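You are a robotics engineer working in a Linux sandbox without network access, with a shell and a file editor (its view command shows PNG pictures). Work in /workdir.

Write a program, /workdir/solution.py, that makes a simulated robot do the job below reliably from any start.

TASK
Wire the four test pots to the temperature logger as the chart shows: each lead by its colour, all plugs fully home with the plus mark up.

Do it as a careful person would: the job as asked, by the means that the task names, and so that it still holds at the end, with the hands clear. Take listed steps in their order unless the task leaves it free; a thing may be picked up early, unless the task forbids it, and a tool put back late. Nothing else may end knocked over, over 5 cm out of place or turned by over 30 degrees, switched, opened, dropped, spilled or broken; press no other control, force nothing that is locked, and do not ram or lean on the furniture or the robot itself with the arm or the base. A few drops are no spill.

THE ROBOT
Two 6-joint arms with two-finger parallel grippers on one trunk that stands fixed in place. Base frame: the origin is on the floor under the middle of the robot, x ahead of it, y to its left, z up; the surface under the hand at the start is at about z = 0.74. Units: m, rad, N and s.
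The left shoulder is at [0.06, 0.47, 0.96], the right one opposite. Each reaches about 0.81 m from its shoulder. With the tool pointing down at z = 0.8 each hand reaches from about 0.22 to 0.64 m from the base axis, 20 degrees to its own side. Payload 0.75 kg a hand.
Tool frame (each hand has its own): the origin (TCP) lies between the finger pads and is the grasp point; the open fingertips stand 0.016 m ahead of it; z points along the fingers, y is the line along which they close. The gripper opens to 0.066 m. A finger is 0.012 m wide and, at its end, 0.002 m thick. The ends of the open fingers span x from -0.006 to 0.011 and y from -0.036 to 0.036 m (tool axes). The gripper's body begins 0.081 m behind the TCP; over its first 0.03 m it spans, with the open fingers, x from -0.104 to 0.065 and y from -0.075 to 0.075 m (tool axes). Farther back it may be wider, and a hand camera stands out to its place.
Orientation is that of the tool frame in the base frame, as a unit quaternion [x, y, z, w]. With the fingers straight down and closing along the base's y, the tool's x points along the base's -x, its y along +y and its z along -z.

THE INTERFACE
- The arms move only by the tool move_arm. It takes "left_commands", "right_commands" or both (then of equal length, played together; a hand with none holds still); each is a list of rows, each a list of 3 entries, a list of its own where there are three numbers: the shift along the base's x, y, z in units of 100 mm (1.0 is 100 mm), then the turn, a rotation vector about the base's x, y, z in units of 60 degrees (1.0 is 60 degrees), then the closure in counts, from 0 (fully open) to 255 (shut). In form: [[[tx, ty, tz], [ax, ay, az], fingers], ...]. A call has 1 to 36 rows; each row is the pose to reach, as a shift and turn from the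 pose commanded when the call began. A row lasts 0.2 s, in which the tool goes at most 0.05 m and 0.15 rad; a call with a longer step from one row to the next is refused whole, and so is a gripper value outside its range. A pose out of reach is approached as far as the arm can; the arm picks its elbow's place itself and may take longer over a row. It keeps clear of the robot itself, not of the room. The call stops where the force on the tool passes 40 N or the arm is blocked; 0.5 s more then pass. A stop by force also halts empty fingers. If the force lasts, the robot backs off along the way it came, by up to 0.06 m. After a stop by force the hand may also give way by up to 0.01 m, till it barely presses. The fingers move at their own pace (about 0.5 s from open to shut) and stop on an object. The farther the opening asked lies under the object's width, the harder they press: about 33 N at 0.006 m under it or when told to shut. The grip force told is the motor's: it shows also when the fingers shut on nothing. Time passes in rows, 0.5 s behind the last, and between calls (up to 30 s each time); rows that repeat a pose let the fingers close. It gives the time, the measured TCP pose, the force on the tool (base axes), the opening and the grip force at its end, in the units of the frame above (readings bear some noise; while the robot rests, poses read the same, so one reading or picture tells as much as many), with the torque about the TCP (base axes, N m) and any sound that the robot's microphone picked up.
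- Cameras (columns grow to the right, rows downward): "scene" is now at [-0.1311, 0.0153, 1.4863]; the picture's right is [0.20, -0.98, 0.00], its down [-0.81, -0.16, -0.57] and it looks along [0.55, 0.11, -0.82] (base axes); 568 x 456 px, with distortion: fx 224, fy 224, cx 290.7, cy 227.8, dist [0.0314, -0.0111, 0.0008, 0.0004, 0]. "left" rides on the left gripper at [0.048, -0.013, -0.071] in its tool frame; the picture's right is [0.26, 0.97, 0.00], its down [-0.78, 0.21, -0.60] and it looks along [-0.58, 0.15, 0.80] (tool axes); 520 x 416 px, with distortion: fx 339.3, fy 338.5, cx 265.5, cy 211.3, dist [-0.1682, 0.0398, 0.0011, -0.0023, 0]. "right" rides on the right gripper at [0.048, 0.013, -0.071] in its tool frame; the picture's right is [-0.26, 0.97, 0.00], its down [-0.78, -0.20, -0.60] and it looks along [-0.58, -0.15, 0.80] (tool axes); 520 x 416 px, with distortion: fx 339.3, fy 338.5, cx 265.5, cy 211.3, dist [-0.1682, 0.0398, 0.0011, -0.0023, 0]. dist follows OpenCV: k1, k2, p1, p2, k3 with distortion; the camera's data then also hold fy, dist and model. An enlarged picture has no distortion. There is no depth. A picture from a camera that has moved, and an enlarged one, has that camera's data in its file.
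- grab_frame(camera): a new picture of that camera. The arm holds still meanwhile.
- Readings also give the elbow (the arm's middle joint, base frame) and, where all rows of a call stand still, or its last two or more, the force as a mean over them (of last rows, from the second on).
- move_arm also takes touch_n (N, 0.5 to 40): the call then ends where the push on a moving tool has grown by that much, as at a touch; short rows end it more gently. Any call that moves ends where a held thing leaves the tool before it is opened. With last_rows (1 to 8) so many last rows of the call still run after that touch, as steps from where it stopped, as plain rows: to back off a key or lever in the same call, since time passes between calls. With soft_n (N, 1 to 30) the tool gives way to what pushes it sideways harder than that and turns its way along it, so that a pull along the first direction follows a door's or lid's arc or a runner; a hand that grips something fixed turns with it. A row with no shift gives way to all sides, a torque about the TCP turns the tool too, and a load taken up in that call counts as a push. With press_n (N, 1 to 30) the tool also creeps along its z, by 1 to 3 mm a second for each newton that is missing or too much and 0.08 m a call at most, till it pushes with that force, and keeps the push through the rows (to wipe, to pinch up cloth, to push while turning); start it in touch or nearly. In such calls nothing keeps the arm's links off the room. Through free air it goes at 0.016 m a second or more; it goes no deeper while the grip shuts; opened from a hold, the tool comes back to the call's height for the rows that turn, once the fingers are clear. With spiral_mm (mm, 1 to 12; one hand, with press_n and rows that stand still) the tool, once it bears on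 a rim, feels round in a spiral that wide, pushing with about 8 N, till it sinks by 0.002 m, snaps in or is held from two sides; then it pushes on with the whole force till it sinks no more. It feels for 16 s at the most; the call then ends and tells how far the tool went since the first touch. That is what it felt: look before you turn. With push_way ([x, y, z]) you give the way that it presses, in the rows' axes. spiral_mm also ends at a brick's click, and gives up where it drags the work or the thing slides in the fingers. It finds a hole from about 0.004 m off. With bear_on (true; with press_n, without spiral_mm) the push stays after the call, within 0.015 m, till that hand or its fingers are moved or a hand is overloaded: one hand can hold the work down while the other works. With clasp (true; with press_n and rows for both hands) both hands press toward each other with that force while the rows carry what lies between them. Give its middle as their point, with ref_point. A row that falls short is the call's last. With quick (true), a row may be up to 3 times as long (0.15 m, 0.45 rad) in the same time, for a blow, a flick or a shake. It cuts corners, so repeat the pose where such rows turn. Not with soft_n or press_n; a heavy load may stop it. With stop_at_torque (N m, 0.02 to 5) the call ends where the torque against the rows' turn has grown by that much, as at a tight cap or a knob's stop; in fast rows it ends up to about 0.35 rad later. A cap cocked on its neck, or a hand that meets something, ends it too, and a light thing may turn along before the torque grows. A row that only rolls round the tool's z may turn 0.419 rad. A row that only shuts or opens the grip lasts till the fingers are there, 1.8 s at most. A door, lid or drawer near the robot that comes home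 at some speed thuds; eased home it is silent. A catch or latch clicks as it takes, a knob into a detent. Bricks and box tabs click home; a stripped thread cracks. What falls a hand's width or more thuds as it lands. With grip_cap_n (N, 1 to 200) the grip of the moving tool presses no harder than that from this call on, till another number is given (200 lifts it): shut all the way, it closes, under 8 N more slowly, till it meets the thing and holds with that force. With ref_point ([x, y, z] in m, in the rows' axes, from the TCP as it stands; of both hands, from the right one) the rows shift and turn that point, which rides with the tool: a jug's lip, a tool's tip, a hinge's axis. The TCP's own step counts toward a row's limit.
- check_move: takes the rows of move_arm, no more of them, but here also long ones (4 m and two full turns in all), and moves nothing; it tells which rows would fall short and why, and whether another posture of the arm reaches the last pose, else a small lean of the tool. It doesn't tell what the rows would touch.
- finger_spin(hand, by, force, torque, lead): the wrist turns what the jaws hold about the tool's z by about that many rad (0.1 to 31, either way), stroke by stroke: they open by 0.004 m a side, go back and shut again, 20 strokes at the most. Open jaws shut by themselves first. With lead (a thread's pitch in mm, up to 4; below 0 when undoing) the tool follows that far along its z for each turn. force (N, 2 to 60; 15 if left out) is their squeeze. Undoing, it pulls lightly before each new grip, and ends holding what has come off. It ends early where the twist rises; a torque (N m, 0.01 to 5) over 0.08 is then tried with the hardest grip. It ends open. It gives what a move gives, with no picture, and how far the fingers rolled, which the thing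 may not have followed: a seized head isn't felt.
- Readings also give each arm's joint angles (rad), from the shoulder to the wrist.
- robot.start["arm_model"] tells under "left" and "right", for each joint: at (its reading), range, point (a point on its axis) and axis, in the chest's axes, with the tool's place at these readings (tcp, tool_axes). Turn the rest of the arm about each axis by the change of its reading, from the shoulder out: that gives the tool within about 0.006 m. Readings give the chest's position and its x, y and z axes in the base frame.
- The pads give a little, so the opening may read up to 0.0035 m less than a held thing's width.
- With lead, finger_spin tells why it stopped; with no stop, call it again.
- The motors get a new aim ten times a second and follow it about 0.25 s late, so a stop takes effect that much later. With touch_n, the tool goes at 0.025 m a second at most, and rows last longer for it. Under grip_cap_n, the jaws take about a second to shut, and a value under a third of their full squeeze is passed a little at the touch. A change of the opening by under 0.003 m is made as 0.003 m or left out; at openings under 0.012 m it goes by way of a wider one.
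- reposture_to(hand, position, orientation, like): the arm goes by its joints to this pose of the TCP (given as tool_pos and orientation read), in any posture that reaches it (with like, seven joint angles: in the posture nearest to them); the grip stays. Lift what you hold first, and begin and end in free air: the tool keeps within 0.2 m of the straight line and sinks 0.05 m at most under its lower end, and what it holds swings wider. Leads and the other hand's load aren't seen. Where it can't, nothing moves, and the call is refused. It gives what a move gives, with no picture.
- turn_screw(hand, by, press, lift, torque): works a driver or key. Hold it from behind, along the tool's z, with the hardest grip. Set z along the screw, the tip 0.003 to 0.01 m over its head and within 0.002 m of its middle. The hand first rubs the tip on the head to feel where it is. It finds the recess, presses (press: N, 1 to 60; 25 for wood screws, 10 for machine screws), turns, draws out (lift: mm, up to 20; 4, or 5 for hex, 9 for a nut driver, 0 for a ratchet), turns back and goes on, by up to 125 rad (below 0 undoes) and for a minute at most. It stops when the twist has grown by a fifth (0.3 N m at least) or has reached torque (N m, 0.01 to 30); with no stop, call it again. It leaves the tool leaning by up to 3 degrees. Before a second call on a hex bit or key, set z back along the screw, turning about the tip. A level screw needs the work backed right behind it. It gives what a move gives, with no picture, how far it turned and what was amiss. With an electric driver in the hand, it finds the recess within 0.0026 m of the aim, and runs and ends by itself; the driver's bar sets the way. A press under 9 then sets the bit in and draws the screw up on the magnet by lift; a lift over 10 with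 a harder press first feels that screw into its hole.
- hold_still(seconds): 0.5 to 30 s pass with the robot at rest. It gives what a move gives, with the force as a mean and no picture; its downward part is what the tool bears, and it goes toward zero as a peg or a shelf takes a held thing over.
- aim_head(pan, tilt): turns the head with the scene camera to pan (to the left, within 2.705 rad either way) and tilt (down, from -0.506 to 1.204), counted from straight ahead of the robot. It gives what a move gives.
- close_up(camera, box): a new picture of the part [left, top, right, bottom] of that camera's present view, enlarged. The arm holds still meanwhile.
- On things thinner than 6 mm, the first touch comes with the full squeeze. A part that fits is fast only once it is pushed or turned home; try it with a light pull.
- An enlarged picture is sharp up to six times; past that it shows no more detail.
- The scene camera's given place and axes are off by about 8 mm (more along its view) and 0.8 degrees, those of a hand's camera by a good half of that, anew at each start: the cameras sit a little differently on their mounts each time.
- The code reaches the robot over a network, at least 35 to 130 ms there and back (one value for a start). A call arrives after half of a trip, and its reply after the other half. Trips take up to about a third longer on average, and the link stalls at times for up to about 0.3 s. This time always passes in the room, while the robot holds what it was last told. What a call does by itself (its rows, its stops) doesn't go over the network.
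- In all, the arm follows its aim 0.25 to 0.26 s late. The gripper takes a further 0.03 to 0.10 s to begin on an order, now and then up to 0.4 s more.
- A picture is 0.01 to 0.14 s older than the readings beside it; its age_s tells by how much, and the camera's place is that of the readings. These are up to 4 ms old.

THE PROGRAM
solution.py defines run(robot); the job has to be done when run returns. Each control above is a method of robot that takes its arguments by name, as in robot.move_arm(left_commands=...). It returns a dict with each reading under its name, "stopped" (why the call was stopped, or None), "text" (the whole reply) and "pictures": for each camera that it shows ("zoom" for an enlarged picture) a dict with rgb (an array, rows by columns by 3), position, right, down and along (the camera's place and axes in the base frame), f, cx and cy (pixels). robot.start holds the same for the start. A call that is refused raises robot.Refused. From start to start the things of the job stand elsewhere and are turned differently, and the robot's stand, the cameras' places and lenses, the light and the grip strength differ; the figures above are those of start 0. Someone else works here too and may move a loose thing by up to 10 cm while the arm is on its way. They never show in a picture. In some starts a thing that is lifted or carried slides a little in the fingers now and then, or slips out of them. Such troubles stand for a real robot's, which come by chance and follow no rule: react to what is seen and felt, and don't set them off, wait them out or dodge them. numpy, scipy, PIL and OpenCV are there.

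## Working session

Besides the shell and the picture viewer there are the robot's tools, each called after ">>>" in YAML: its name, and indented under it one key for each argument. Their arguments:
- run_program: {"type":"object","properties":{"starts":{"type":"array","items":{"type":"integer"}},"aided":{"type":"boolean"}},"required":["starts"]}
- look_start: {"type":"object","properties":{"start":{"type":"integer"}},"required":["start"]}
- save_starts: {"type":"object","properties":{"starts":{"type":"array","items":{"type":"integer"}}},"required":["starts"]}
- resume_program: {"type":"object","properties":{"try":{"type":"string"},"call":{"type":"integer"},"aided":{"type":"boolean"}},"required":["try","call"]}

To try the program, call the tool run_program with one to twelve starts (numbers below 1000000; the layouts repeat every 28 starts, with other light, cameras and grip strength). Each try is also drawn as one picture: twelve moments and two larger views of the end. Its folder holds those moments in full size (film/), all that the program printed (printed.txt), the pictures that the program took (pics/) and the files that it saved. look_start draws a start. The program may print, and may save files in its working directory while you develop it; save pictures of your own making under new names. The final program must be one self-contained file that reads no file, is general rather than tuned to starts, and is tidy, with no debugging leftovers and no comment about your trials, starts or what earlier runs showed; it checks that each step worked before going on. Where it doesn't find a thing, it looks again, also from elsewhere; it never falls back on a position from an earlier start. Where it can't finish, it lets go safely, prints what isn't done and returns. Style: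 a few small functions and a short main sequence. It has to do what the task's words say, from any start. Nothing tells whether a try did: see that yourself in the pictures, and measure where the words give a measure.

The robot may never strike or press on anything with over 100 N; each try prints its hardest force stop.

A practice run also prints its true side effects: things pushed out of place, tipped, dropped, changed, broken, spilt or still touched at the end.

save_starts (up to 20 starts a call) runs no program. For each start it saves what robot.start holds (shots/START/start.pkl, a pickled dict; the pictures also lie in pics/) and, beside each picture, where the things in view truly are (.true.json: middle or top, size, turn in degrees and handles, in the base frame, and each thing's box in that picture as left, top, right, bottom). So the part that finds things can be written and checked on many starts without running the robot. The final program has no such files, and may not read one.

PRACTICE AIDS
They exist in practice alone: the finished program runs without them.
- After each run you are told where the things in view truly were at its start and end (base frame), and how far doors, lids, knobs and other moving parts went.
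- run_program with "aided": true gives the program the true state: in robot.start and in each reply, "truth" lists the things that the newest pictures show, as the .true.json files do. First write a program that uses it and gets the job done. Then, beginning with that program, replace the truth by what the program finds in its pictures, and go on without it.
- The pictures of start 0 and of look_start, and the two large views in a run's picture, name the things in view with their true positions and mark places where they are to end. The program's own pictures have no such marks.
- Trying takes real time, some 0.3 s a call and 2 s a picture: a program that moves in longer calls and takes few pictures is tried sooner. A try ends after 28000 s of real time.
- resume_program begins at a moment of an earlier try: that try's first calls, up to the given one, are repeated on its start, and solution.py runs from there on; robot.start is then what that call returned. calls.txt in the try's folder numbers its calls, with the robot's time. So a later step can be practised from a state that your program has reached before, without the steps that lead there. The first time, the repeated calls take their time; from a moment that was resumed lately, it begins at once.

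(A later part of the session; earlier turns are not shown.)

```bash
cd /workdir && sed -n 1,520p core.py
```

```text
"""Wires the four test pots to the temperature logger as the chart shows.

The head camera reads the chart and maps the leads. A planner then orders the moves so that
the leads don't tangle, and each plug is taken, lined up by the hand camera and pressed home.

Plug and socket frames: x is the way of insertion, y left, z up; the origin lies
between the pins (holes) on the mating face, so both frames coincide when a plug is home.
"""
import collections
import contextlib
import itertools
import re

import cv2
import numpy as np
from numpy.linalg import inv, norm
from scipy import ndimage, sparse
from scipy.optimize import least_squares
from scipy.sparse.csgraph import dijkstra
from scipy.spatial.transform import Rotation

MM = 0.001
DEG = np.pi / 180
TABLE = 0.74
GRID = 2 * MM

# Plugs: body size, marks on the top face; per colour its hue, hue range and least saturation.
BODY = np.array([34.3, 25.2, 12.7]) * MM
PIN, TAIL = 14.5 * MM, 48 * MM
PLUS, MINUS = np.array([[-8.7, -5.25, 6.35], [-8.5, 5.95, 6.35]]) * MM
COLOURS = {"orange": (22, 12, 0.45), "yellow": (49, 12, 0.40),
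           "green": (131, 35, 0.20), "purple": (275, 28, 0.18)}

# Leads: length, the widest span of their plugs, and the headings along the loop that they make at rest.
LEAD, SPAN = 0.45, 0.385
HALF_LOOP = np.array([-14, -54, -60, -30, 10, 40, 76, 89, 89]) * DEG
LOOP = np.r_[HALF_LOOP, np.pi - HALF_LOOP[::-1]]

# A loose plug is turned outward by its lead: from these spans on, to these headings.
TURNING_SPANS, TURNS = [0.21, 0.27, 0.32], np.array([35, 55, 75, -75, -55, -35]) * DEG

# Nearer to the robot than this, a loose plug must not be shoved on toward the table's edge.
SAFE_FROM_EDGE = 0.34

# Sockets: place along the row, and printed marks as (y, z, area, dark) in mm.
SOCKET_HEIGHT = 40 * MM
ROW = {"pot 1": 0.310, "pot 2": 0.195, "CH 1": 0.075, "CH 2": 0.025,
       "CH 3": -0.025, "CH 4": -0.075, "pot 3": -0.195, "pot 4": -0.310}
HOLES = [(5.5, 0, 28, 1), (-5.5, 0, 21, 1)]
CHANNEL_MARKS = HOLES + [(-9.55, -14.9, 34, 0), (14.0, 21.75, 57, 0), (1.05, 21.8, 68, 0)]
POT_MARKS = HOLES + [(-10.55, -13.45, 34, 1), (17.95, -27.3, 27, 1), (9.55, -27.7, 32, 1),
                     (0.35, -28.0, 31, 1), (-8.3, -28.05, 35, 1), (-16.05, -28.0, 27, 1)]

# From how far a socket is first looked at, and where the pins are aimed in one attempt after the other, as (y, z).
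STAND_OFF = 0.09
AIMS = np.array([(0, 0.2), (0, 0.9), (0, -0.6), (0.8, 0.4), (-0.8, 0.4), (0, 1.4)]) * MM

# Hand (tool frame): the fingertip's lowest corner, one finger's wedge, the edges of the body.
FINGERTIP = np.array([0.0105, 0, 0.016])
FINGER = np.array([(x, y, 0.016) for x in (-0.006, 0.011) for y in (0.0008, 0.003)]
                  + [(x, y, -0.02) for x in (-0.009, 0.017) for y in (0.0016, 0.015)])
HAND = np.array(list(itertools.product((-0.104, -0.05, 0, 0.065), (-0.075, 0, 0.075), (-0.081, -0.111))))
FULL_GAP, NARROW_GAP, BOOT_GAP = 0.066, 0.035, 0.022

# Grasps: how far the hand may lean, and the fingertips' height over the table, as a rule and next to a cord.
TILTS = np.array([2, 8, 13, 18, 22, 26, 30, 33, 36, 39, 42]) * DEG
LOW_TIPS, HIGH_TIPS = 1.8 * MM, 4.5 * MM

# The lane for a finger beside a plug, the plug's rim there, and how far back a finger comes down if its lane is taken.
LANE, RIM = (np.array(list(itertools.product((-26, -6), ys, (0, 7)))) * MM for ys in ((12.6, 18.5), (6, 12)))
RUN_UP = 0.032

# Arm: lengths of upper arm, forearm and hand; per joint half the dead band of its friction (rad) and its stiffness.
PLATFORM = 0.165
UPPER_ARM, FOREARM, WRIST = 0.306, 0.300, 0.200
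PLAY = np.array([3, 18, 6, 3.5, 3.5, 3.5]) * 1e-3
STIFFNESS = np.array([120, 280, 340, 60, 180, 60])

# Head: pan and tilt from which the bench is looked at.
GAZES = [(0.05, 0.75), (0.2, 0.85), (-0.1, 0.65)]

# A move takes a lead's end to a spot (None: its socket) with one arm and tilt; `under` is how the leads then lie.
Move = collections.namedtuple("Move", "lead end spot side tilt hemmed_in under")
MOST_MOVES = 45


class Setback(Exception):
    """A step did not work out; it may be tried again."""


def first_to_work(step, choices):
    """Tries a step with one choice after the other until it works out."""
    for choice in choices[:-1]:
        try:
            return step(choice)
        except Setback as setback:
            print(f"trying again: {setback}")
    return step(choices[-1])


# ---------------------------------------------------------------- geometry

def frame(shift=(0, 0, 0), turn=(0, 0, 0)):
    pose = np.eye(4)
    pose[:3, :3] = cv2.Rodrigues(np.array(turn, float))[0]
    pose[:3, 3] = shift
    return pose


def apply(pose, points):
    return np.asarray(points, float) @ pose[:3, :3].T + pose[:3, 3]


def offset(start, end):
    """Shift and turn (base axes) that lead from one pose to another."""
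    turn = end[:3, :3] @ start[:3, :3].T
    axis = np.array([turn[2, 1] - turn[1, 2], turn[0, 2] - turn[2, 0], turn[1, 0] - turn[0, 1]]) / 2
    angle = np.arctan2(norm(axis), (np.trace(turn) - 1) / 2)
    return np.r_[end[:3, 3] - start[:3, 3], axis * angle / max(norm(axis), 1e-12)]


def yaw(pose):
    return np.arctan2(pose[1, 0], pose[0, 0])


def raised(pose, height):
    return frame((0, 0, height)) @ pose


def from_axes(x, y, z, origin):
    pose = frame(origin)
    u, _, v = np.linalg.svd(np.column_stack([x, y, z]))
    pose[:3, :3] = u @ v
    return pose


def refine(guess, misfit, doubt, start=None):
    """The pose near `guess` with the least misfit; `doubt` is the guess's error in mm and degrees."""
    unit = np.repeat(doubt, 6 // len(doubt)) * np.repeat([MM, DEG], 3)

    def pose(step):
        return guess @ frame(*np.split(step * unit, 2))

    def residuals(step):
        errors = misfit(pose(step))
        return np.r_[np.sign(errors) * np.sqrt(4 * np.log1p(errors ** 2 / 4)), step]

    first = np.zeros(6) if start is None else offset(np.eye(4), inv(guess) @ start) / unit
    return pose(least_squares(lambda shifted: residuals(shifted - 1), first + 1, max_nfev=30, ftol=1e-4).x - 1)


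# ---------------------------------------------------------------- pictures

class View:
    """A picture with its camera's lens and pose."""

    def __init__(self, picture):
        self.rgb = np.ascontiguousarray(picture["rgb"], np.uint8)
        self.focal = np.array([picture["f"], picture.get("fy", picture["f"])])
        self.centre = np.array([picture["cx"], picture["cy"]])
        self.dist = np.array(picture.get("dist", np.zeros(5)), float)
        self.clear = np.ones(self.rgb.shape[:2], np.uint8)
        self.pose = from_axes(*(picture[key] for key in ("right", "down", "along", "position")))

    def project(self, points):
        local = apply(inv(self.pose), points)
        depth = np.maximum(local[..., 2], MM)
        x, y = np.clip(local[..., 0] / depth, -1.5, 1.5), np.clip(local[..., 1] / depth, -1.5, 1.5)
        k1, k2, p1, p2, k3 = self.dist
        r = x * x + y * y
        gain = 1 + r * (k1 + r * (k2 + r * k3))
        bent = [x * gain + 2 * p1 * x * y + p2 * (r + 2 * x * x),
                y * gain + 2 * p2 * x * y + p1 * (r + 2 * y * y)]
        return np.stack(bent, -1) * self.focal + self.centre

    def at_height(self, point, height):
        """Slides a point along its line of sight to this height."""
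        ray = point - self.pose[:3, 3]
        return point + ray * (height - point[2]) / ray[2]

    def sample(self, points, picture=None):
        """What the picture shows at a grid of points; zero outside it."""
        pixels = self.project(points).astype(np.float32)
        return cv2.remap(self.rgb if picture is None else picture, pixels[..., 0], pixels[..., 1], cv2.INTER_LINEAR)

    def silhouette(self, corners):
        """Marks the pixels that a convex thing takes up."""
        hull = cv2.convexHull(np.round(self.project(corners)).astype(np.int32))
        return cv2.fillConvexPoly(np.zeros_like(self.clear), hull, 1)

    def cover(self, corners):
        """Notes that a thing in the foreground hides a part of the picture."""
        self.clear[self.silhouette(corners) > 0] = 0


class Camera:
    def __init__(self, robot, name):
        self.robot, self.name = robot, name
        self.lens = robot.start["pictures"][name]

    def look(self):
        self.lens = self.robot.grab_frame(camera=self.name)["pictures"][self.name]
        return View(self.lens)

    def zoom(self, point, times, pose=None):
        """An enlarged picture around a point; `pose` is the camera's, if it has moved."""
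        whole = View(self.lens)
        if pose is not None:
            whole.pose = pose
        size = np.array(whole.rgb.shape[1::-1])
        corner = np.clip(whole.project(point) - size / times / 2, 0, size - size / times)
        box = [int(v) for v in np.r_[corner, corner + size / times]]
        return View(self.robot.close_up(camera=self.name, box=box)["pictures"]["zoom"])


def face_grid(pose, ys, zs, step):
    """Points on a pose's y-z plane, laid out as one sees it from the front (ranges in mm)."""
    y, z = np.meshgrid(np.arange(ys[1], ys[0], -step), np.arange(zs[1], zs[0], -step))
    return apply(pose, np.stack([0 * y, y, z], -1) * MM)


def disc(size):
    return cv2.getStructuringElement(cv2.MORPH_ELLIPSE, (int(size) | 1,) * 2)


def blobs(mask):
    """Label picture, then centre (column, row), area and size of each connected patch."""
    _, labels, stats, centres = cv2.connectedComponentsWithStats(mask.astype(np.uint8))
    return labels, centres[1:], stats[1:, 4], stats[1:, 2:4]


def cheapest_way(toll, start, end):
    """The cells on the cheapest way across a grid."""
    tolls, steps = toll.ravel(), toll.shape[1] * np.array([0, 1, 1, 1]) + [1, 0, -1, 1]
    edges = [(tolls[step:] + tolls[:-step]) * length for step, length in zip(steps, np.sqrt([1, 1, 2, 2]))]
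    first, last = np.ravel_multi_index(np.transpose([start, end]), toll.shape)
    onward, way = dijkstra(sparse.diags(edges, steps, format="csr"), False, last, True)[1], [first]
    while way[-1] != last:
        way.append(onward[way[-1]])
    return np.transpose(np.unravel_index(way, toll.shape))


def hsv_of(rgb):
    return cv2.cvtColor(cv2.GaussianBlur(rgb.astype(np.float32) / 255, (0, 0), 0.8), cv2.COLOR_RGB2HSV)


def tinted(hsv, hue, spread, saturation):
    return (abs(hsv[..., 0] - hue) < spread) & (hsv[..., 1] > saturation) & (hsv[..., 2] > 0.15)


# ---------------------------------------------------------------- sockets

def marks_of(socket):
    """The marks on the face that bears this socket, its own holes first."""
    if socket.startswith("pot"):
        return np.array(POT_MARKS)
    channels = sorted((ROW[name] - ROW[socket] for name in ROW if name.startswith("CH")), key=abs)
    return np.vstack([np.array(CHANNEL_MARKS) + [y / MM, 0, 0, 0] for y in channels])


def marks_seen(view, face, width, height, step=0.25):
    """Small dark and bright patches on a face, as rows of (y, z, area, dark) in mm."""
    grid = face_grid(face, (-width, width), (-height, height), step)
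    red = cv2.GaussianBlur(view.sample(grid)[..., 0].astype(np.float32), (0, 0), 1)
    hidden = view.sample(grid, view.clear) == 0
    wide, narrow = (np.ones((int(size / step) | 1,) * 2, np.uint8) for size in (10, 6))
    ground, ink = cv2.morphologyEx(red, cv2.MORPH_OPEN, narrow), cv2.dilate(red, narrow)
    masks = [(2 * red > ground + ink) & (ink > 1.5 * ground), red < 0.66 * cv2.morphologyEx(red, cv2.MORPH_CLOSE, wide)]
    found = []
    for dark, mask in enumerate(masks):
        _, centres, areas, sizes = blobs(mask | hidden)
        found += [(*([width, height] - centre * step), area * step ** 2, dark)
                  for centre, area, size in zip(centres, areas, sizes)
                  if area * step ** 2 > 8 and size.max() * step < 16 and size.max() < 1.9 * size.min()]
    return np.array(found).reshape(-1, 4)


def match(model, seen, reach):
    """Pairs of model marks and seen marks of the same kind and size within `reach` mm."""
    apart = norm(model[:, None, :2] - seen[None, :, :2], axis=2)
    alike = (model[:, None, 3] == seen[None, :, 3]) & (abs(np.log(seen[None, :, 2] / model[:, None, 2])) < 0.45)
    apart = np.where(alike, apart, np.inf)
    good = apart.min(1, initial=np.inf) < reach
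    return np.flatnonzero(good), apart[good].argmin(1) if good.any() else []


def spot_holes(view, guess, model, reach):
    """Moves the guess onto the pair of holes around which most marks fit."""
    seen = marks_seen(view, guess, reach + abs(model[:, 0]).max() + 15, reach + 40)
    options = []
    for left, right in itertools.permutations(seen[seen[:, 3] == 1], 2):
        span, middle = left[:2] - right[:2], (left[:2] + right[:2]) / 2
        if 9 < span[0] < 14.5 and abs(span[1]) < 1.6 and left[2] > right[2] and norm(middle) < reach:
            turn = np.array([[span[0], span[1]], [-span[1], span[0]]]) / 11
            placed = np.c_[model[:, :2] @ turn + middle, model[:, 2] * np.linalg.det(turn), model[:, 3]]
            fits = match(placed, seen, 2.5 + 0.06 * norm(model[:, :2], axis=1))[0]
            if 0 in fits and 1 in fits:
                options.append((2 * norm(middle) / reach - len(fits), middle, span))
    if not options:
        raise Setback("the socket's holes are not in view")
    _, middle, span = min(options, key=lambda option: option[0])
    pose = guess @ frame((0, *middle * MM), (np.arctan2(span[1], span[0]), 0, 0))
    pose[:3, 3] += (pose[:3, 3] - view.pose[:3, 3]) * (11 / norm(span) - 1)
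    return pose


def find_socket(view, guess, socket, reach, doubt):
    """The socket's pose, and how many marks bear it out."""
    model = marks_of(socket)
    pose = spot_holes(view, guess, model, reach)
    pixel = view.focal[0] * MM / norm(pose[:3, 3] - view.pose[:3, 3])
    for slack in (0.06, 0.02, 0):
        seen = marks_seen(view, pose, abs(model[:, 0]).max() + 20, 45)
        known, found = match(model, seen, 1.0 + slack * (30 + norm(model[:, :2], axis=1)))
        if len(known) < 2:
            raise Setback("the socket's marks don't fit")
        points = np.c_[np.zeros(len(known)), model[known, :2]] * MM
        pixels = view.project(apply(pose, np.c_[np.zeros(len(known)), seen[found, :2]] * MM))
        noise = np.hypot(0.2, 0.06 * pixel)
        pose = refine(guess, lambda p: (view.project(apply(p, points)) - pixels).ravel() / noise, doubt, pose)
    return pose, len(known)


def find_logger(view, guess, reach, doubt):
    """The pose of CH 2; as the channels look alike, the marks of all four have to bear it out."""
    pose, _ = find_socket(view, guess, "CH 2", reach, doubt)
    for name in ("CH 2", "CH 1", "CH 3"):
        with contextlib.suppress(Setback):
            seen, count = find_socket(view, pose @ frame((0, ROW[name] - ROW["CH 2"], 0)), "CH 2", 12, doubt)
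            if count > 3 * len(CHANNEL_MARKS):
                return seen
    raise Setback("the logger's front is not in view")


def fit_holes(view, guess, doubt):
    """The socket's pose from as much of its holes' rims as the pins leave in view."""
    holes = np.array(HOLES)

    def misfit(pose, points):
        eye, points = apply(inv(pose), view.pose[:3, 3]), apply(inv(pose), points)
        on_face = (eye + (points - eye) * eye[0] / (eye[0] - points[:, :1]))[:, 1:] / MM
        return (norm(on_face[:, None] - holes[:, :2], axis=2) - np.sqrt(holes[:, 2] / np.pi)).min(1)

    pose = guess
    with contextlib.suppress(Setback):
        pose = spot_holes(view, guess, holes, 10)
    grid = face_grid(pose, (-12, 12), (-6.5, 6.5), 0.2)
    red = cv2.GaussianBlur(view.sample(grid)[..., 0].astype(np.float32), (0, 0), 1.2)
    clear = ndimage.binary_erosion(view.sample(grid, view.clear), iterations=2)
    dark = ndimage.binary_fill_holes(red < 0.66 * np.percentile(red * clear, 85))
    labels, _, _, sizes = blobs(dark & clear)
    rims = grid[np.r_[False, sizes[:, 0] < 60][labels] & ~ndimage.binary_erosion(dark)]
    for reach in (3, 1.5, 0.6):
        rim = rims[abs(misfit(pose, rims)) < reach]
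        if len(rim) < 35:
            raise Setback("the socket's holes are hidden")
        pose = refine(guess, lambda p: misfit(p, rim) / reach, doubt, pose)
    return pose


# ---------------------------------------------------------------- plugs

def rounded_body(radius=1.9 * MM):
    ways = np.array([way for way in itertools.product((0, 0.5, 1), repeat=3) if max(way) == 1])
    corner = BODY / 2 - radius + radius * ways / norm(ways, axis=1)[:, None]
    return np.vstack([corner * signs for signs in itertools.product((1, -1), repeat=3)]) - [BODY[0] / 2, 0, 0]


SHELL = rounded_body()
MIDDLE = np.array([-BODY[0] / 2, 0, 0])


def outline(corners):
    """The corners of the convex outline around some pixels, and the outward normal of each side."""
    hull = corners[cv2.convexHull(corners.astype(np.float32), returnPoints=False)[:, 0]]
    sides = np.roll(hull, -1, 0) - hull
    return hull, np.c_[sides[:, 1], -sides[:, 0]] / np.maximum(norm(sides, axis=1), 1e-9)[:, None]


def edges_near(chroma, corners, reach, count=120):
    """The pixels near an outline at which the colour falls off most steeply, where it clearly does."""
    hull, normals = outline(corners)
    ring = np.vstack([hull, hull[:1]])
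    along = np.r_[0, np.cumsum(norm(np.diff(ring, axis=0), axis=1))]
    stations = (np.arange(count) + 0.5) / count * along[-1]
    points = np.stack([np.interp(stations, along, values) for values in ring.T], -1)
    outward = normals[np.searchsorted(along, stations) - 1]
    rays = points[:, None] + np.arange(-reach, reach, 0.25)[:, None] * outward[:, None]
    fall = -ndimage.gaussian_filter1d(ndimage.map_coordinates(chroma, rays.T[::-1], order=1, mode="nearest"), 3, 0, 1)
    steepest = fall.argmax(0)
    clear = (fall.max(0) > 0.012 * np.percentile(chroma, 99.5)) & (steepest > 0) & (steepest < len(fall) - 1)
    return rays[np.arange(count), steepest][clear]


def plus_near(view, plug):
    """The pixel in the middle of the plus mark, as a list of one, or of none if there is no such mark."""
    x, y = np.mgrid[-5.5:5.6:0.25, -5.5:5.6:0.25]
    grid = apply(plug, PLUS + np.stack([x, y, 0 * x], -1) * MM)
    shade = cv2.GaussianBlur(view.sample(grid).max(2).astype(np.float32), (0, 0), 1)
    labels, _, areas, sizes = blobs(shade < 0.8 * cv2.morphologyEx(shade, cv2.MORPH_CLOSE, disc(18)))
    marks = np.flatnonzero((areas > 150) & (areas < 640) & (sizes.min(1) > 16))
    return np.array([view.project(grid[labels == 1 + mark].mean(0)) for mark in marks[:1]]).reshape(-1, 2)


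def table_grid(xs, ys, step):
    """Points at the height of a lying plug's middle; rows run along x, columns along y."""
    x, y = np.meshgrid(np.arange(*xs, step), np.arange(*ys, step), indexing="ij")
    return np.stack([x, y, np.full_like(x, TABLE + BODY[2] / 2)], -1)


def spot_plugs(show, grid, colour, headings):
    """Rough poses of the plugs of one colour, the clearest first; `show` gives the colours seen at a grid of points."""
    low, hsv, high = (hsv_of(show(grid + [0, 0, z])) for z in (-5 * MM, 0, 5 * MM))
    tint = (tinted(low, *COLOURS[colour]) & tinted(high, *COLOURS[colour])).astype(np.float32)
    dark = ((hsv[..., 2] < 0.45 * np.percentile(hsv[..., 2], 75)) * (1 - tint)).astype(np.float32)
    step = norm(grid[0, 1] - grid[0, 0]) / MM
    u, v = np.mgrid[-int(30 / step):int(30 / step) + 1, -int(30 / step):int(30 / step) + 1] * step
    scores = []
    for heading in headings:
        x, y = u * np.cos(heading) + v * np.sin(heading), abs(v * np.cos(heading) - u * np.sin(heading))
        body, boot = (abs(x) < 18) & (y < 12.5), (abs(x + 24) < 4) & (y < 3)
        rim = (abs(x) < 25) & (y < 19) & ~body
        scores.append(cv2.filter2D(tint, -1, body / body.sum() - 0.5 * rim / rim.sum())
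                      + cv2.filter2D(dark, -1, 0.3 * boot / boot.sum()))
    best, found = np.max(scores, 0), []
    while best.max() > 0.55:
        at = np.unravel_index(best.argmax(), best.shape)
        heading = headings[np.argmax([score[at] for score in scores])]
        found.append(frame(grid[at], (0, 0, heading)) @ frame(-MIDDLE))
        best[norm(grid - grid[at], axis=2) < 0.023] = 0
    return found


def other_leads(view, colour):
    """Marks the pixels that show a lead of another colour."""
    hsv = hsv_of(view.rgb)
    others = np.any([tinted(hsv, *tint) for other, tint in COLOURS.items() if other != colour], 0)
    return cv2.morphologyEx(others.astype(np.uint8), cv2.MORPH_OPEN, disc(5))


def taken_up(view, plug, colour, box):
    """The share that other leads take up of a box at a plug's left side or at its right, whichever is greater."""
    cords = other_leads(view, colour)
    return max(cv2.mean(cords, view.silhouette(apply(plug, box * [1, side, 1])))[0] for side in (1, -1))


def fit_plug(view, guess, colour, doubt):
    """The plug's pose from its outline and its plus mark, and whether that mark is seen."""
    pixel = view.focal[0] * MM / norm(apply(guess, MIDDLE) - view.pose[:3, 3])
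    chroma = cv2.GaussianBlur(view.rgb @ np.cos((COLOURS[colour][0] - np.array([0, 120, 240])) * DEG), (0, 0), 0.8)
    chroma = np.where(cv2.dilate(other_leads(view, colour), disc(5)), np.minimum(chroma, np.median(chroma)), chroma)
    noise, pose = np.hypot(0.5, 0.08 * pixel), guess
    for reach in (6, 4, 2, 1, 0.6):
        edge = edges_near(chroma, view.project(apply(pose, SHELL)), reach * pixel + 2)
        if len(edge) < 55:
            raise Setback(f"the {colour} plug's outline is unclear")
        plus = plus_near(view, pose)[:reach < 4]

        def misfit(pose):
            hull, normals = outline(view.project(apply(pose, SHELL)))
            outside = (edge @ normals.T - (hull * normals).sum(1)).max(1)
            return np.r_[outside / 2, (plus - view.project(apply(pose, PLUS))).ravel()] / (reach * noise)

        pose = refine(guess, misfit, doubt, pose)
    return pose, len(plus) > 0


# ---------------------------------------------------------------- arms

def grasp(tilt, height=LOW_TIPS):
    """The tool's pose in the frame of a plug that it holds by the sides, leaning forward, the tips at this height."""
    return frame((-0.0205, 0, height - BODY[2] / 2), (0, np.pi - tilt, 0)) @ frame(-FINGERTIP)


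def finger_corner(views, mount, side):
    """Where in the tool frame an open fingertip's corner seems to be, from pictures with different backgrounds."""
    x, y = np.meshgrid(np.arange(-25, 28, 0.1), np.arange(12, 62, 0.1), indexing="ij")
    grid = np.stack([x * MM, side * y * MM, np.full_like(x, FINGERTIP[2])], -1)
    shade = np.max([view.sample(apply(view.pose @ inv(mount), grid)).max(2) for view in views], 0)
    finger, ground = np.percentile(shade, [10, 80])
    dark = cv2.morphologyEx((shade < 0.65 * finger + 0.35 * ground).astype(np.float32), cv2.MORPH_OPEN, disc(5))
    u, v = np.mgrid[-70:71, -70:71]
    wedge = (v > 0) & (u < -0.38 * v)
    fit = cv2.filter2D(dark, -1, wedge / wedge.sum() - ~wedge / (~wedge).sum())
    near = norm(grid - grid[np.unravel_index(fit.argmax(), fit.shape)], axis=2) < 1.2 * MM
    return grid.reshape(-1, 3)[np.argmax(0.83 * x - 0.56 * y + 50 * dark + 100 * near)]


class Arm:
    """One arm and its camera.

    `aim` is the commanded posture, `error` by how much the joints are off their readings, `held` the plug's pose in
    the tool frame, and `shift` takes a pose that the head camera saw to where this arm finds it.
    """

    def __init__(self, robot, side):
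        self.robot, self.side = robot, side
        model = robot.start["arm_model"][side]
        chest = from_axes(*robot.start["chest axes"], robot.start["chest position"])
        self.zero, self.range, points, axes = (np.delete(model[key], 2, 0) for key in ("at", "range", "point", "axis"))
        self.points, self.axes = apply(chest, points), axes @ chest[:3, :3].T
        self.tool = chest @ from_axes(*model["tool_axes"], model["tcp"])
        self.error = np.zeros(6)
        self.take(robot.start)
        self.aim, self.grip, self.shift, self.held = self.joints, 0, np.eye(4), None
        self.camera = Camera(robot, side)
        self.mount = self.given_mount = inv(self.pose) @ View(self.camera.lens).pose

    def take(self, reply):
        turn = Rotation.from_quat(reply[self.side + "_orientation"]).as_rotvec()
        self.locate(frame(reply[self.side + "_tool_pos"], turn), np.delete(reply[self.side + "_joint angles"], 2))
        self.gap = reply[self.side + "_finger_gap"]
        self.force = np.array(reply[self.side + "_force"])
        self.stopped, self.heard = reply["stopped"], reply.get("heard") or ""

    def locate(self, pose, joints):
        """Works out the true posture and pose from the ones that are read."""
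        self.joints = self.solve(pose, joints) + self.error
        self.pose = self.forward(self.joints)[0]
```

```bash
cd /workdir && sed -n 520,980p core.py
```

```text
    def forward(self, joints):
        """The tool's pose at these joint angles, and its Jacobian."""
        link, axes, points = np.eye(4), [], []
        for axis, point, angle in zip(self.axes, self.points, joints - self.zero):
            axes.append(link[:3, :3] @ axis)
            points.append(apply(link, point))
            turn = frame(turn=axis * angle)
            link = link @ frame(point - apply(turn, point)) @ turn
        pose = link @ self.tool
        return pose, np.vstack([np.cross(axes, pose[:3, 3] - np.array(points)).T, np.transpose(axes)])

    def solve(self, target, joints, count=6):
        """Joint angles for a pose; with count 3, for its position alone and with the wrist as it is."""
        joints = joints.copy()
        for _ in range(40):
            pose, jacobian = self.forward(joints)
            error, jacobian = offset(pose, target)[:count], jacobian[:count, :count]
            step = np.linalg.solve(jacobian.T @ jacobian + 1e-4 * np.eye(count), jacobian.T @ error)
            joints[:count] += step / max(1, abs(step).max() / 0.4)
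            joints[2] = max(joints[2], 0.3)
            if norm(error) < 2e-5:
                break
        return joints

    def posture(self, target, near=None):
        """Joint angles for a pose, with the wrist bent the way that keeps the forearm nearly unrolled."""
        near = self.joints if near is None else near
        joints = self.solve(target, near)
        options = [joints, np.r_[joints[:3], joints[3] + np.pi, -joints[4], joints[5] + np.pi]]
        for option in options:
            option[3:] = (option[3:] + np.pi) % (2 * np.pi) - np.pi
        return min(options, key=lambda q: abs(q[3]) + 0.3 * abs(q - near).sum() + 9 * (abs(q[5]) > 2.9))

    def strain(self, pose):
        """How awkward a pose is: by a stretched elbow, a straight wrist, or the hand's nearness to the platform."""
        wrist = apply(pose, (0, 0, -WRIST)) - self.points[1]
        reach, room = norm(wrist), apply(pose, HAND)[:, 0].min() - PLATFORM
        if reach > 0.597 or room < 0:
            return np.inf
        along = (reach ** 2 + UPPER_ARM ** 2 - FOREARM ** 2) / (2 * reach)
        up = np.cross(wrist, np.cross((0, 0, 1), wrist))
        elbow = wrist * along / reach + up / norm(up) * np.sqrt(UPPER_ARM ** 2 - along ** 2)
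        bend = norm(np.cross((wrist - elbow) / FOREARM, pose[:3, 2]))
        excesses = (reach - 0.54) / 0.02, (0.36 - bend) / 0.08, (0.035 - room) / 0.012
        return sum(max(excess, 0) ** 2 for excess in excesses)

    def send(self, aims):
        """Commands a series of postures, in rows that are short enough."""
        path, aims = [self.aim], list(aims)
        while aims:
            step = offset(self.forward(path[-1])[0], self.forward(aims[0])[0])
            if norm(step[:3]) < 0.04 and norm(step[3:]) < 0.12:
                path.append(aims.pop(0))
            else:
                aims.insert(0, (path[-1] + aims[0]) / 2)
        while len(path) > 1:
            start, *poses = (self.forward(aim - self.error)[0] for aim in path[:37])
            steps = [offset(start, pose) for pose in poses]
            rows = [[list(step[:3] * 10), list(step[3:] / (60 * DEG)), self.grip] for step in steps]
            reply = self.robot.move_arm(**{self.side + "_commands": rows})
            self.take(reply)
            short = None if self.stopped else re.search(r"out of reach.*?row (\d+)", reply["text"])
            path = path[min(int(short[1]) + 1, len(path) - 1) if short else len(rows):]
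            if short:
                self.reposture(path[0])
            self.aim = self.joints if self.stopped else path[0]
            if self.stopped:
                raise Setback(f"the {self.side} arm {self.stopped}")

    def reposture(self, aim):
        """Goes a short way by the joints, which gets the wrist through its straight position."""
        joints = aim - self.error
        pose = self.forward(joints)[0]
        goal = {"position": pose[:3, 3].tolist(), "orientation": Rotation.from_matrix(pose[:3, :3]).as_quat().tolist()}
        try:
            self.take(self.robot.reposture_to(hand=self.side, like=np.insert(joints, 2, 0).tolist(), **goal))
        except self.robot.Refused:
            self.stopped = "can't reach its goal"

    def move(self, *targets, pace=0.02):
        """Goes straight through the poses, each joint commanded ahead by its dead band.

        A joint that has slid along trails its command by just that band, so its `aim` is taken from its reading.
        """
        begin, here, aims = self.joints, self.joints, [self.aim]
        for target in targets:
            first, last = here, self.posture(target, here)
            start = self.forward(first)[0]
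            way = offset(start, self.forward(last)[0])
            count = int(max(norm(way[:3]) / pace, norm(way[3:]) / 0.08, abs(last - first).max() / 0.15)) + 1
            for share in np.r_[1:count, count - 0.4, count - 0.1, count] / count:
                joints = self.solve(frame(start[:3, 3] + share * way[:3]), first + share * (last - first), 3)
                moving = abs(joints - here) > 0.3e-3
                aims.append(np.where(moving, joints + np.sign(joints - here) * PLAY, aims[-1] + joints - here))
                here = joints
        self.send(aims[1:])
        ahead = aims[-1] - here
        slid = (self.joints - begin) * np.sign(ahead) > 2e-3 if len(aims) < 8 else abs(ahead) > 0.9 * PLAY
        slid[3:] |= abs(self.joints[3] - here[3]) > 0.03
        self.aim = np.where(slid, self.joints + ahead, self.aim)

    def nudge(self, shift):
        self.send([self.solve(frame(shift) @ self.forward(self.aim)[0], self.aim)])

    def creep(self, target):
        """Nudges the tool onto a pose against the joints' friction, but eases off what it comes to bear on."""
        for _ in range(4):
            miss = offset(self.pose, target)[:3]
            if self.force[2] < 9 and norm(miss) > 1.5 * MM:
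                self.nudge(miss * min(1, 0.008 / norm(miss)))
        if self.force[2] > 9:
            self.glide(self.joints)

    def glide(self, aim):
        """Eases the command over to another posture."""
        count = int(abs(aim - self.aim).max() / 0.05) + 2
        self.send([self.aim + (aim - self.aim) * share / count for share in range(1, count + 1)])

    def push(self, plug, force):
        """Bears on the held plug along its pins, at a pose, with this force beyond the joints' friction."""
        joints = self.solve(plug @ inv(self.held), self.joints)
        pose, jacobian = self.forward(joints)
        way = plug[:3, 0] * np.sign(force)
        torques = jacobian.T @ np.r_[way, np.cross(plug[:3, 3] - pose[:3, 3], way)] * abs(force)
        turning = np.linalg.lstsq(jacobian, np.r_[way, 0, 0, 0], rcond=1e-3)[0]
        self.glide(joints + np.clip(turning / 0.3, -1, 1) * PLAY + torques / STIFFNESS)

    def open_to(self, gap):
        self.grip = int(round(255 * max(1 - gap / FULL_GAP, 0)))
        self.send([self.aim])

    def zoom(self, point, times):
        view = self.camera.zoom(point, times, self.pose @ self.mount)
        self.locate(view.pose @ inv(self.given_mount), self.joints - self.error)
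        view.pose = self.pose @ self.mount
        for side in (1, -1):
            view.cover(apply(self.pose, (FINGER + [0, self.gap / 2, 0]) * [1, side, 1]))
        return view

    def level(self, seen, true):
        """Learns the joints' errors, which mostly cancel at the tool's tip, from a thing whose true axes are known."""
        in_tool = inv(self.pose) @ seen
        spread = inv(self.forward(self.posture(self.over(0.35, 0.28, 0.8)))[1]) * np.repeat([3.5 * MM, 2.3 * DEG], 3)
        for _ in range(2):
            turn = offset(self.pose @ in_tool, true)[3:]
            step = spread @ np.linalg.pinv(self.forward(self.joints)[1][3:] @ spread) @ turn
            self.error, self.joints, self.aim = self.error + step, self.joints + step, self.aim + step
            self.pose = self.forward(self.joints)[0]
        return self.pose @ in_tool

    def over(self, x, y, z):
        """The pose that points straight down at a place on this arm's own side."""
        return frame((x, y * np.sign(self.points[1, 1]), z), (0, np.pi, 0))

    def park(self):
        """Goes out of the head camera's way, high beside the bench."""
        goal = self.over(0.30, 0.54, 1.0)
        for _ in range(3):
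            if norm(offset(self.pose, goal)[:3]) > 0.04:
                self.move(goal, pace=0.03)

    def calibrate(self):
        """Finds where the hand camera truly sits, from the corners of the open fingertips."""
        views = [View(self.camera.lens)]
        for y in (0.3, 0.4):
            self.move(self.over(0.30, y, 1.0), pace=0.03)
            views.append(self.camera.look())
        sums, pulls = np.zeros((3, 3)), np.zeros(3)
        for side in (1, -1):
            ray = finger_corner(views, self.mount, side) - self.mount[:3, 3]
            across = np.eye(3) - np.outer(ray, ray) / (ray @ ray)
            sums, pulls = sums + across, pulls + across @ (FINGERTIP + [0, side * FULL_GAP / 2, 0])
        self.mount = frame(np.linalg.solve(sums, pulls) - self.mount[:3, 3]) @ self.mount


# ---------------------------------------------------------------- the bench

def blue_row(view):
    """Roughly where the logger's front is: the place at which the blue of logger and pots fits best."""
    x, y = np.meshgrid(np.arange(0.3, 0.8, 0.005), np.arange(-0.35, 0.35, 0.005))
    places = np.stack([x, y, np.full_like(x, TABLE)], -1)

    def blue(*spots):
        rgb = np.array([view.sample(places + spot) for spot in itertools.product(*spots)]) / view.rgb.mean((0, 1))
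        return np.clip((rgb[..., 2] - rgb[..., 0]) / (rgb.sum(-1) + 1e-3), 0, 0.06).mean(0)

    logger = np.linspace(-0.1, 0.1, 11)
    pots = [ROW[name] + side for name in ROW if name.startswith("pot") for side in (-0.03, 0, 0.03)]
    score = (blue([0], logger, [0.005, 0.015, 0.05, 0.09]) + blue([0.01, 0.07], logger, [0.098])
             + blue([0.04], pots, [0.07, 0.08]) - blue([-0.012, -0.03], logger, [0])
             - blue([0], [-0.125, 0.125], [0.01, 0.03, 0.05]))
    return frame(places.reshape(-1, 3)[score.argmax()] + [0, 0, SOCKET_HEIGHT])


def find_row(eye):
    """The pose of the row of sockets, in the middle of the logger's front."""
    guess = blue_row(View(eye.lens))
    view = eye.zoom(guess[:3, 3], 6)
    pose = find_logger(view, guess @ frame((0, ROW["CH 2"], 0)), 45, (40, 3))
    left, right = (view.at_height(apply(pose, (0, y - ROW["CH 2"], 0)), TABLE + SOCKET_HEIGHT) for y in (0.1, -0.1))
    return frame((left + right) / 2, (0, 0, np.arctan2(right[0] - left[0], left[1] - right[1])))


def flat_chart(view):
    """The colours of the chart's leads from top to bottom, and the chart seen squarely, with 60 pixels to a line."""
    hsv, bars = hsv_of(view.rgb), {}
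    for colour, tint in COLOURS.items():
        labels, _, _, sizes = blobs(tinted(hsv, *tint))
        if sizes[:, 0].max(initial=0) < 80:
            raise Setback(f"the chart's {colour} lead is not in view")
        rows, columns = np.nonzero(labels == 1 + sizes[:, 0].argmax())
        ends = np.array([columns.min(), columns.max()])
        bars[colour] = np.c_[ends, np.polyval(np.polyfit(columns, rows, 1), ends)]
    colours = sorted(bars, key=lambda colour: bars[colour][0, 1])
    square = np.array([(x, 37.0 + 60 * line) for line in range(4) for x in (120, 370)])
    warp = cv2.findHomography(np.vstack([bars[colour] for colour in colours]), square)[0]
    return colours, cv2.warpPerspective(view.rgb[..., 0], warp, (490, 240))


def pair_off(prints, labels):
    """For each piece of print the name of the label that shows the same."""
    def likeness(names):
        return sum(cv2.matchTemplate(labels[name], piece, cv2.TM_CCOEFF_NORMED).max()
                   for name, piece in zip(names, prints))

    second, best = sorted(itertools.permutations(labels), key=likeness)[-2:]
    if likeness(best) - likeness(second) < 0.12:
        raise Setback("the chart is hard to read")
    return best


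def read_chart(eye, row):
    """For each colour the pot and the channel that the chart joins with it."""
    colours, chart = flat_chart(eye.zoom(apply(row, (0.26, 0, 0.12)), 3.2))
    around, z = np.meshgrid(np.arange(1, -1, -0.0155), np.arange(90, 35, -0.7))
    wall = np.stack([75 - 45 * np.cos(around), 45 * np.sin(around), z], -1) * MM
    number = face_grid(np.eye(4), (-28, -4), (10, 34), 0.44)
    pots, channels = {}, {}
    for middle in (0.25, 0, -0.25):
        view = eye.zoom(apply(row, (0.05, middle, 0.03)), 5)
        for name in (name for name in ROW if abs(ROW[name] - middle) < 0.1):
            labels, points = (pots, wall) if middle else (channels, number)
            labels[name] = view.sample(apply(row, points + [0, ROW[name], 0]))[..., 0]
    lines = np.split(chart, 4)
    return dict(zip(colours, zip(pair_off([line[14:46, 12:110] for line in lines], pots),
                                 pair_off([line[12:48, 440:468] for line in lines], channels))))


class Bench:
    """The sockets and the chart, and the table as the head camera last showed it."""

    def __init__(self, robot, gaze):
        self.eye, self.gaze = Camera(robot, "scene"), None
        self.turn_head(gaze)
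        self.row = find_row(self.eye)
        self.chart = read_chart(self.eye, self.row)
        self.sockets = {name: self.row @ frame((0, y, 0)) for name, y in ROW.items()}
        self.grid = table_grid((0.18, self.row[0, 3] + 0.06), (-0.6, 0.7), GRID)

    def turn_head(self, gaze):
        if gaze != self.gaze:
            self.eye.robot.aim_head(pan=gaze[0], tilt=gaze[1])
            self.eye.look()
            self.gaze = gaze

    def survey(self, gaze):
        """Maps the table: how strongly each place shows each colour, how bare it is, and where the robot hides it."""
        self.turn_head(gaze)
        self.tiles = [self.eye.zoom((self.row[0, 3] - 0.13, y, TABLE), 3.8) for y in (0.42, 0.05, -0.32)]
        self.read_map()

    def read_map(self):
        rgb = np.max([tile.sample(self.grid) for tile in self.tiles], 0) / np.median(self.show(self.grid), (0, 1))
        hue, saturation, value = cv2.split(cv2.cvtColor(rgb.astype(np.float32), cv2.COLOR_RGB2HSV))
        self.tints = {colour: np.clip(saturation / least, 0, 1) * np.clip(2.2 - 1.6 * abs(hue - own) / spread, 0, 1)
                      for colour, (own, spread, least) in COLOURS.items()}
        self.bare = 1 - np.max([*self.tints.values(), np.clip(3 - 4 * value, 0, 1)], 0)
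        shade = cv2.morphologyEx((value < 0.6).astype(np.uint8), cv2.MORPH_OPEN, np.ones((3, 41)))
        self.hidden = ndimage.binary_dilation(shade, iterations=2) & (self.grid[..., 0] < 0.35)

    def show(self, grid):
        rgb = np.max([tile.sample(grid) for tile in self.tiles], 0)
        x, y, _ = np.moveaxis(apply(inv(self.row), grid), 2, 0)
        rgb[(rgb.max(2) == 0) | (x > -0.006) & (abs(y) < 0.35)] = np.median(rgb, (0, 1))
        return rgb

    def tile(self, pose):
        return min(self.tiles, key=lambda view: norm(view.project(pose[:3, 3]) / view.rgb.shape[1::-1] - 0.5))

    def loose(self, colour, count):
        """The plugs of this colour that lie on the table, from left to right."""
        plugs = spot_plugs(self.show, self.grid, colour, np.arange(0, 360, 10) * DEG)
        return sorted(plugs[:count], key=lambda plug: -plug[1, 3])

    def holds(self, name, colour):
        """Whether a plug of this colour is at the socket."""
        x, y = np.mgrid[-55:12, -26:27]
        top = apply(self.sockets[name], np.stack([x * MM, y * MM, np.full(x.shape, BODY[2] / 2)], -1))
        tint = tinted(hsv_of(self.tile(self.sockets[name]).sample(top)), *COLOURS[colour])
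        return ndimage.uniform_filter(tint.astype(float), (28, 18), mode="constant").max() > 0.7

    def clash(self, tool):
        """How far the box around the hand's body would reach into the room of logger or pots."""
        x, y, z = apply(inv(self.row) @ tool, HAND).T
        fronts = np.min([0.38 - abs(y), x + 0.005, 0.07 - z], 0)
        pots = np.min([0.38 - abs(y), abs(y) - 0.13, x - 0.02, 0.118 - z], 0)
        return max(fronts.max(), pots.max(), 0)

    def cell(self, point):
        """The cell of the map in which a point shows."""
        place = self.tile(frame(point)).at_height(point, self.grid[0, 0, 2])
        return np.clip(np.round((place - self.grid[0, 0])[:2] / GRID), 1, np.array(self.bare.shape) - 2).astype(int)

    def trace(self, colour, plugs):
        """The cells of the map along a lead, from the one plug's front to the other's."""
        toll = np.where(self.hidden, 2, 41 - 40 * self.tints[colour] + 400 * self.bare ** 2)
        toll[:, [0, -1]] = 1e4
        fronts, middles, tails = ([self.cell(apply(plug, (x, 0, 0))) for plug in plugs] for x in (0, MIDDLE[0], -TAIL))
        for middle in middles:
            cv2.circle(toll, middle[::-1].tolist(), int(0.024 / GRID), 1e3, -1)
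        first, last = (np.linspace(*ends, int(TAIL / GRID)).round().astype(int) for ends in zip(fronts, tails))
        return np.vstack([first, cheapest_way(toll, *tails), last[::-1]])


# ---------------------------------------------------------------- handling

def get_bearings(arm, bench, back):
    """Looks at the whole logger with the hand camera, to relate this arm to the head camera."""
    side = np.sign(arm.points[1, 1])
    stand = bench.row @ frame((-back, 0.035 * side, 0.10), (0, 0, -15 * DEG * side))
    arm.move(stand @ frame(turn=(0, 135 * DEG, 0)), pace=0.03)
    socket = bench.sockets["CH 2"]
    seen = find_logger(arm.zoom(socket[:3, 3], 1), socket, 80, (20, 4))
    arm.shift = arm.level(seen, socket) @ inv(socket)


def sight_plug(arm, guess, colour):
    """The pose of a plug that lies under the hand."""
    x, y, _ = middle = apply(guess, MIDDLE)
    view = arm.zoom(middle, 1.4)
    grid = table_grid((x - 0.06, x + 0.06), (y - 0.06, y + 0.06), 1.5 * MM) + [0, 0, middle[2] - TABLE - BODY[2] / 2]
    plugs = spot_plugs(view.sample, grid, colour, yaw(guess) + np.arange(-15, 16, 5) * DEG)
    misses = [norm(apply(plug, MIDDLE) - middle) for plug in plugs]
    if min(misses, default=np.inf) > 0.04:
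        raise Setback(f"the {colour} plug is not where it was")
    seen, plus = fit_plug(view, plugs[np.argmin(misses)], colour, (8, 8, 5, 2, 2, 6))
    if not plus:
        raise Setback(f"the {colour} plug doesn't show its plus mark")
    return frame(apply(seen, MIDDLE), (0, 0, yaw(seen))) @ frame(-MIDDLE)


def sight_held(arm, colour):
    """Finds how the plug sits in the fingers; gives the picture that shows it."""
    view = arm.zoom(apply(arm.pose @ arm.held, (0.004, 0, 0.004)), 1.6)
    plug, plus = fit_plug(view, arm.pose @ arm.held, colour, (3, 1, 2, 1, 5, 1))
    if not plus:
        raise Setback(f"the {colour} plug sits badly in the fingers")
    arm.held = inv(arm.pose) @ plug
    view.cover(apply(plug, np.vstack([SHELL, [(PIN, y, 2.5 * MM) for y in (-0.008, 0.008)]])))
    return view


def flanked(arm, plug, colour):
    """Whether another lead lies against a side of the plug, while there is room for the fingers behind it."""
    view = arm.zoom(apply(plug, MIDDLE), 1.4)
    return taken_up(view, plug, colour, LANE) > max(0.2, 2 * taken_up(view, plug, colour, RIM - [RUN_UP, 0, 0]))


def lower(arm, target):
    arm.move(raised(target, 0.014))
    for height in (0.012, 0):
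        arm.creep(raised(target, height))


def check_grip(arm, colour):
    """Makes sure that the fingers hold the plug low enough, and no other lead along with it."""
    view = sight_held(arm, colour)
    if taken_up(view, arm.pose @ arm.held, colour, RIM) > 0.015:
        raise Setback(f"the fingers caught another lead along with the {colour} plug")
    if apply(inv(arm.held), FINGERTIP)[2] > 0.5 * MM:
        raise Setback(f"the fingers hold the {colour} plug too high up")


def pick(arm, plug, colour, tilt, hemmed_in):
    """Takes a plug by its sides. If a lead lies against one, the fingers come from behind and edge in between."""
    hold = grasp(tilt, HIGH_TIPS if hemmed_in else LOW_TIPS)
    arm.move(plug @ frame((-0.01, 0, 0.05)) @ hold, pace=0.03)
    for height in (0.032, 0.02):
        plug = sight_plug(arm, plug, colour)
        arm.move(raised(plug, height) @ hold)
    arm.open_to(NARROW_GAP)
    plug = sight_plug(arm, plug, colour)
    if hemmed_in and flanked(arm, plug, colour):
        arm.open_to(BOOT_GAP)
        lower(arm, plug @ frame((-RUN_UP, 0, 0)) @ hold)
        arm.open_to(NARROW_GAP)
        arm.move(plug @ hold, pace=0.005)
        arm.creep(plug @ hold)
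    else:
        lower(arm, plug @ hold)
    with contextlib.suppress(Setback):
        arm.open_to(0)
    if abs(arm.gap - BODY[1] + MM) > 1.5 * MM:
        raise Setback(f"the fingers did not close on the {colour} plug's sides")
    arm.held = inv(hold) @ frame((hold @ inv(arm.pose) @ plug)[:3, 3] * [1, 0, 1])
    check_grip(arm, colour)


def carry(arm, goal, row):
    """Brings the held plug to a pose, low and behind the plugs that are already in; turns back if it snags.

    The way forward is made early, which keeps the trailing lead off the plugs that lie farther back.
    """
    start = arm.pose @ arm.held
    start = row @ frame((min(0, -0.075 - (inv(row) @ start)[0, 3]), 0, 0)) @ inv(row) @ start
    lift, over = (raised(pose, row[2, 3] + 0.018 - pose[2, 3]) for pose in (start, goal))
    first = raised(start, min(0.018, lift[2, 3] - start[2, 3]))
    way = offset(lift, over)
    part = np.r_[max(way[0], 0), way[1:] * np.clip(way[0] / (abs(way[1]) + MM), 0, 1)]
    corner = frame(lift[:3, 3] + part[:3], part[3:]) @ frame(-lift[:3, 3]) @ lift
    try:
        arm.move(*(pose @ inv(arm.held) for pose in (first, lift, corner, over, goal)))
    except Setback:
        arm.move(frame(0.6 * offset(arm.pose @ arm.held, lift)[:3]) @ arm.pose)
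        raise


def put_down(arm, spot, row):
    carry(arm, raised(spot, 0.015), row)
    arm.creep(spot @ inv(arm.held))


def set_aside(arm, bench):
    """If the fingers hold a plug in the air, lays it on the table where it is, clear of the sockets."""
    if arm.held is None or arm.gap < 0.02:
        return
    row = arm.shift @ bench.row
    plug = inv(row) @ arm.pose @ arm.held
    place = min(plug[0, 3], -0.075), plug[1, 3], BODY[2] / 2 - SOCKET_HEIGHT
    if plug[2, 3] > place[2] + 0.012:
        with contextlib.suppress(Setback):
            put_down(arm, row @ frame(place, (0, 0, yaw(plug))), row)


def sight_socket(arm, colour, name, guess):
    """The pose of the socket that lies ahead of the held plug."""
    seen, _ = find_socket(sight_held(arm, colour), guess, name, 22 if name.startswith("CH") else 35, (8, 2.5))
    return arm.level(seen, guess)


def line_up(arm, colour, socket, stands, doubt):
    """Brings the pins before the holes, looking again at each distance; gives the socket's pose."""
    for stand in stands:
        arm.move(socket @ frame((-stand, 0, 0)) @ inv(arm.held), pace=0.005)
        view = sight_held(arm, colour)
        with contextlib.suppress(Setback):
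            socket = fit_holes(view, socket, (doubt, 2, 2, 0.1, 0.1, 0.1))
    return socket
```

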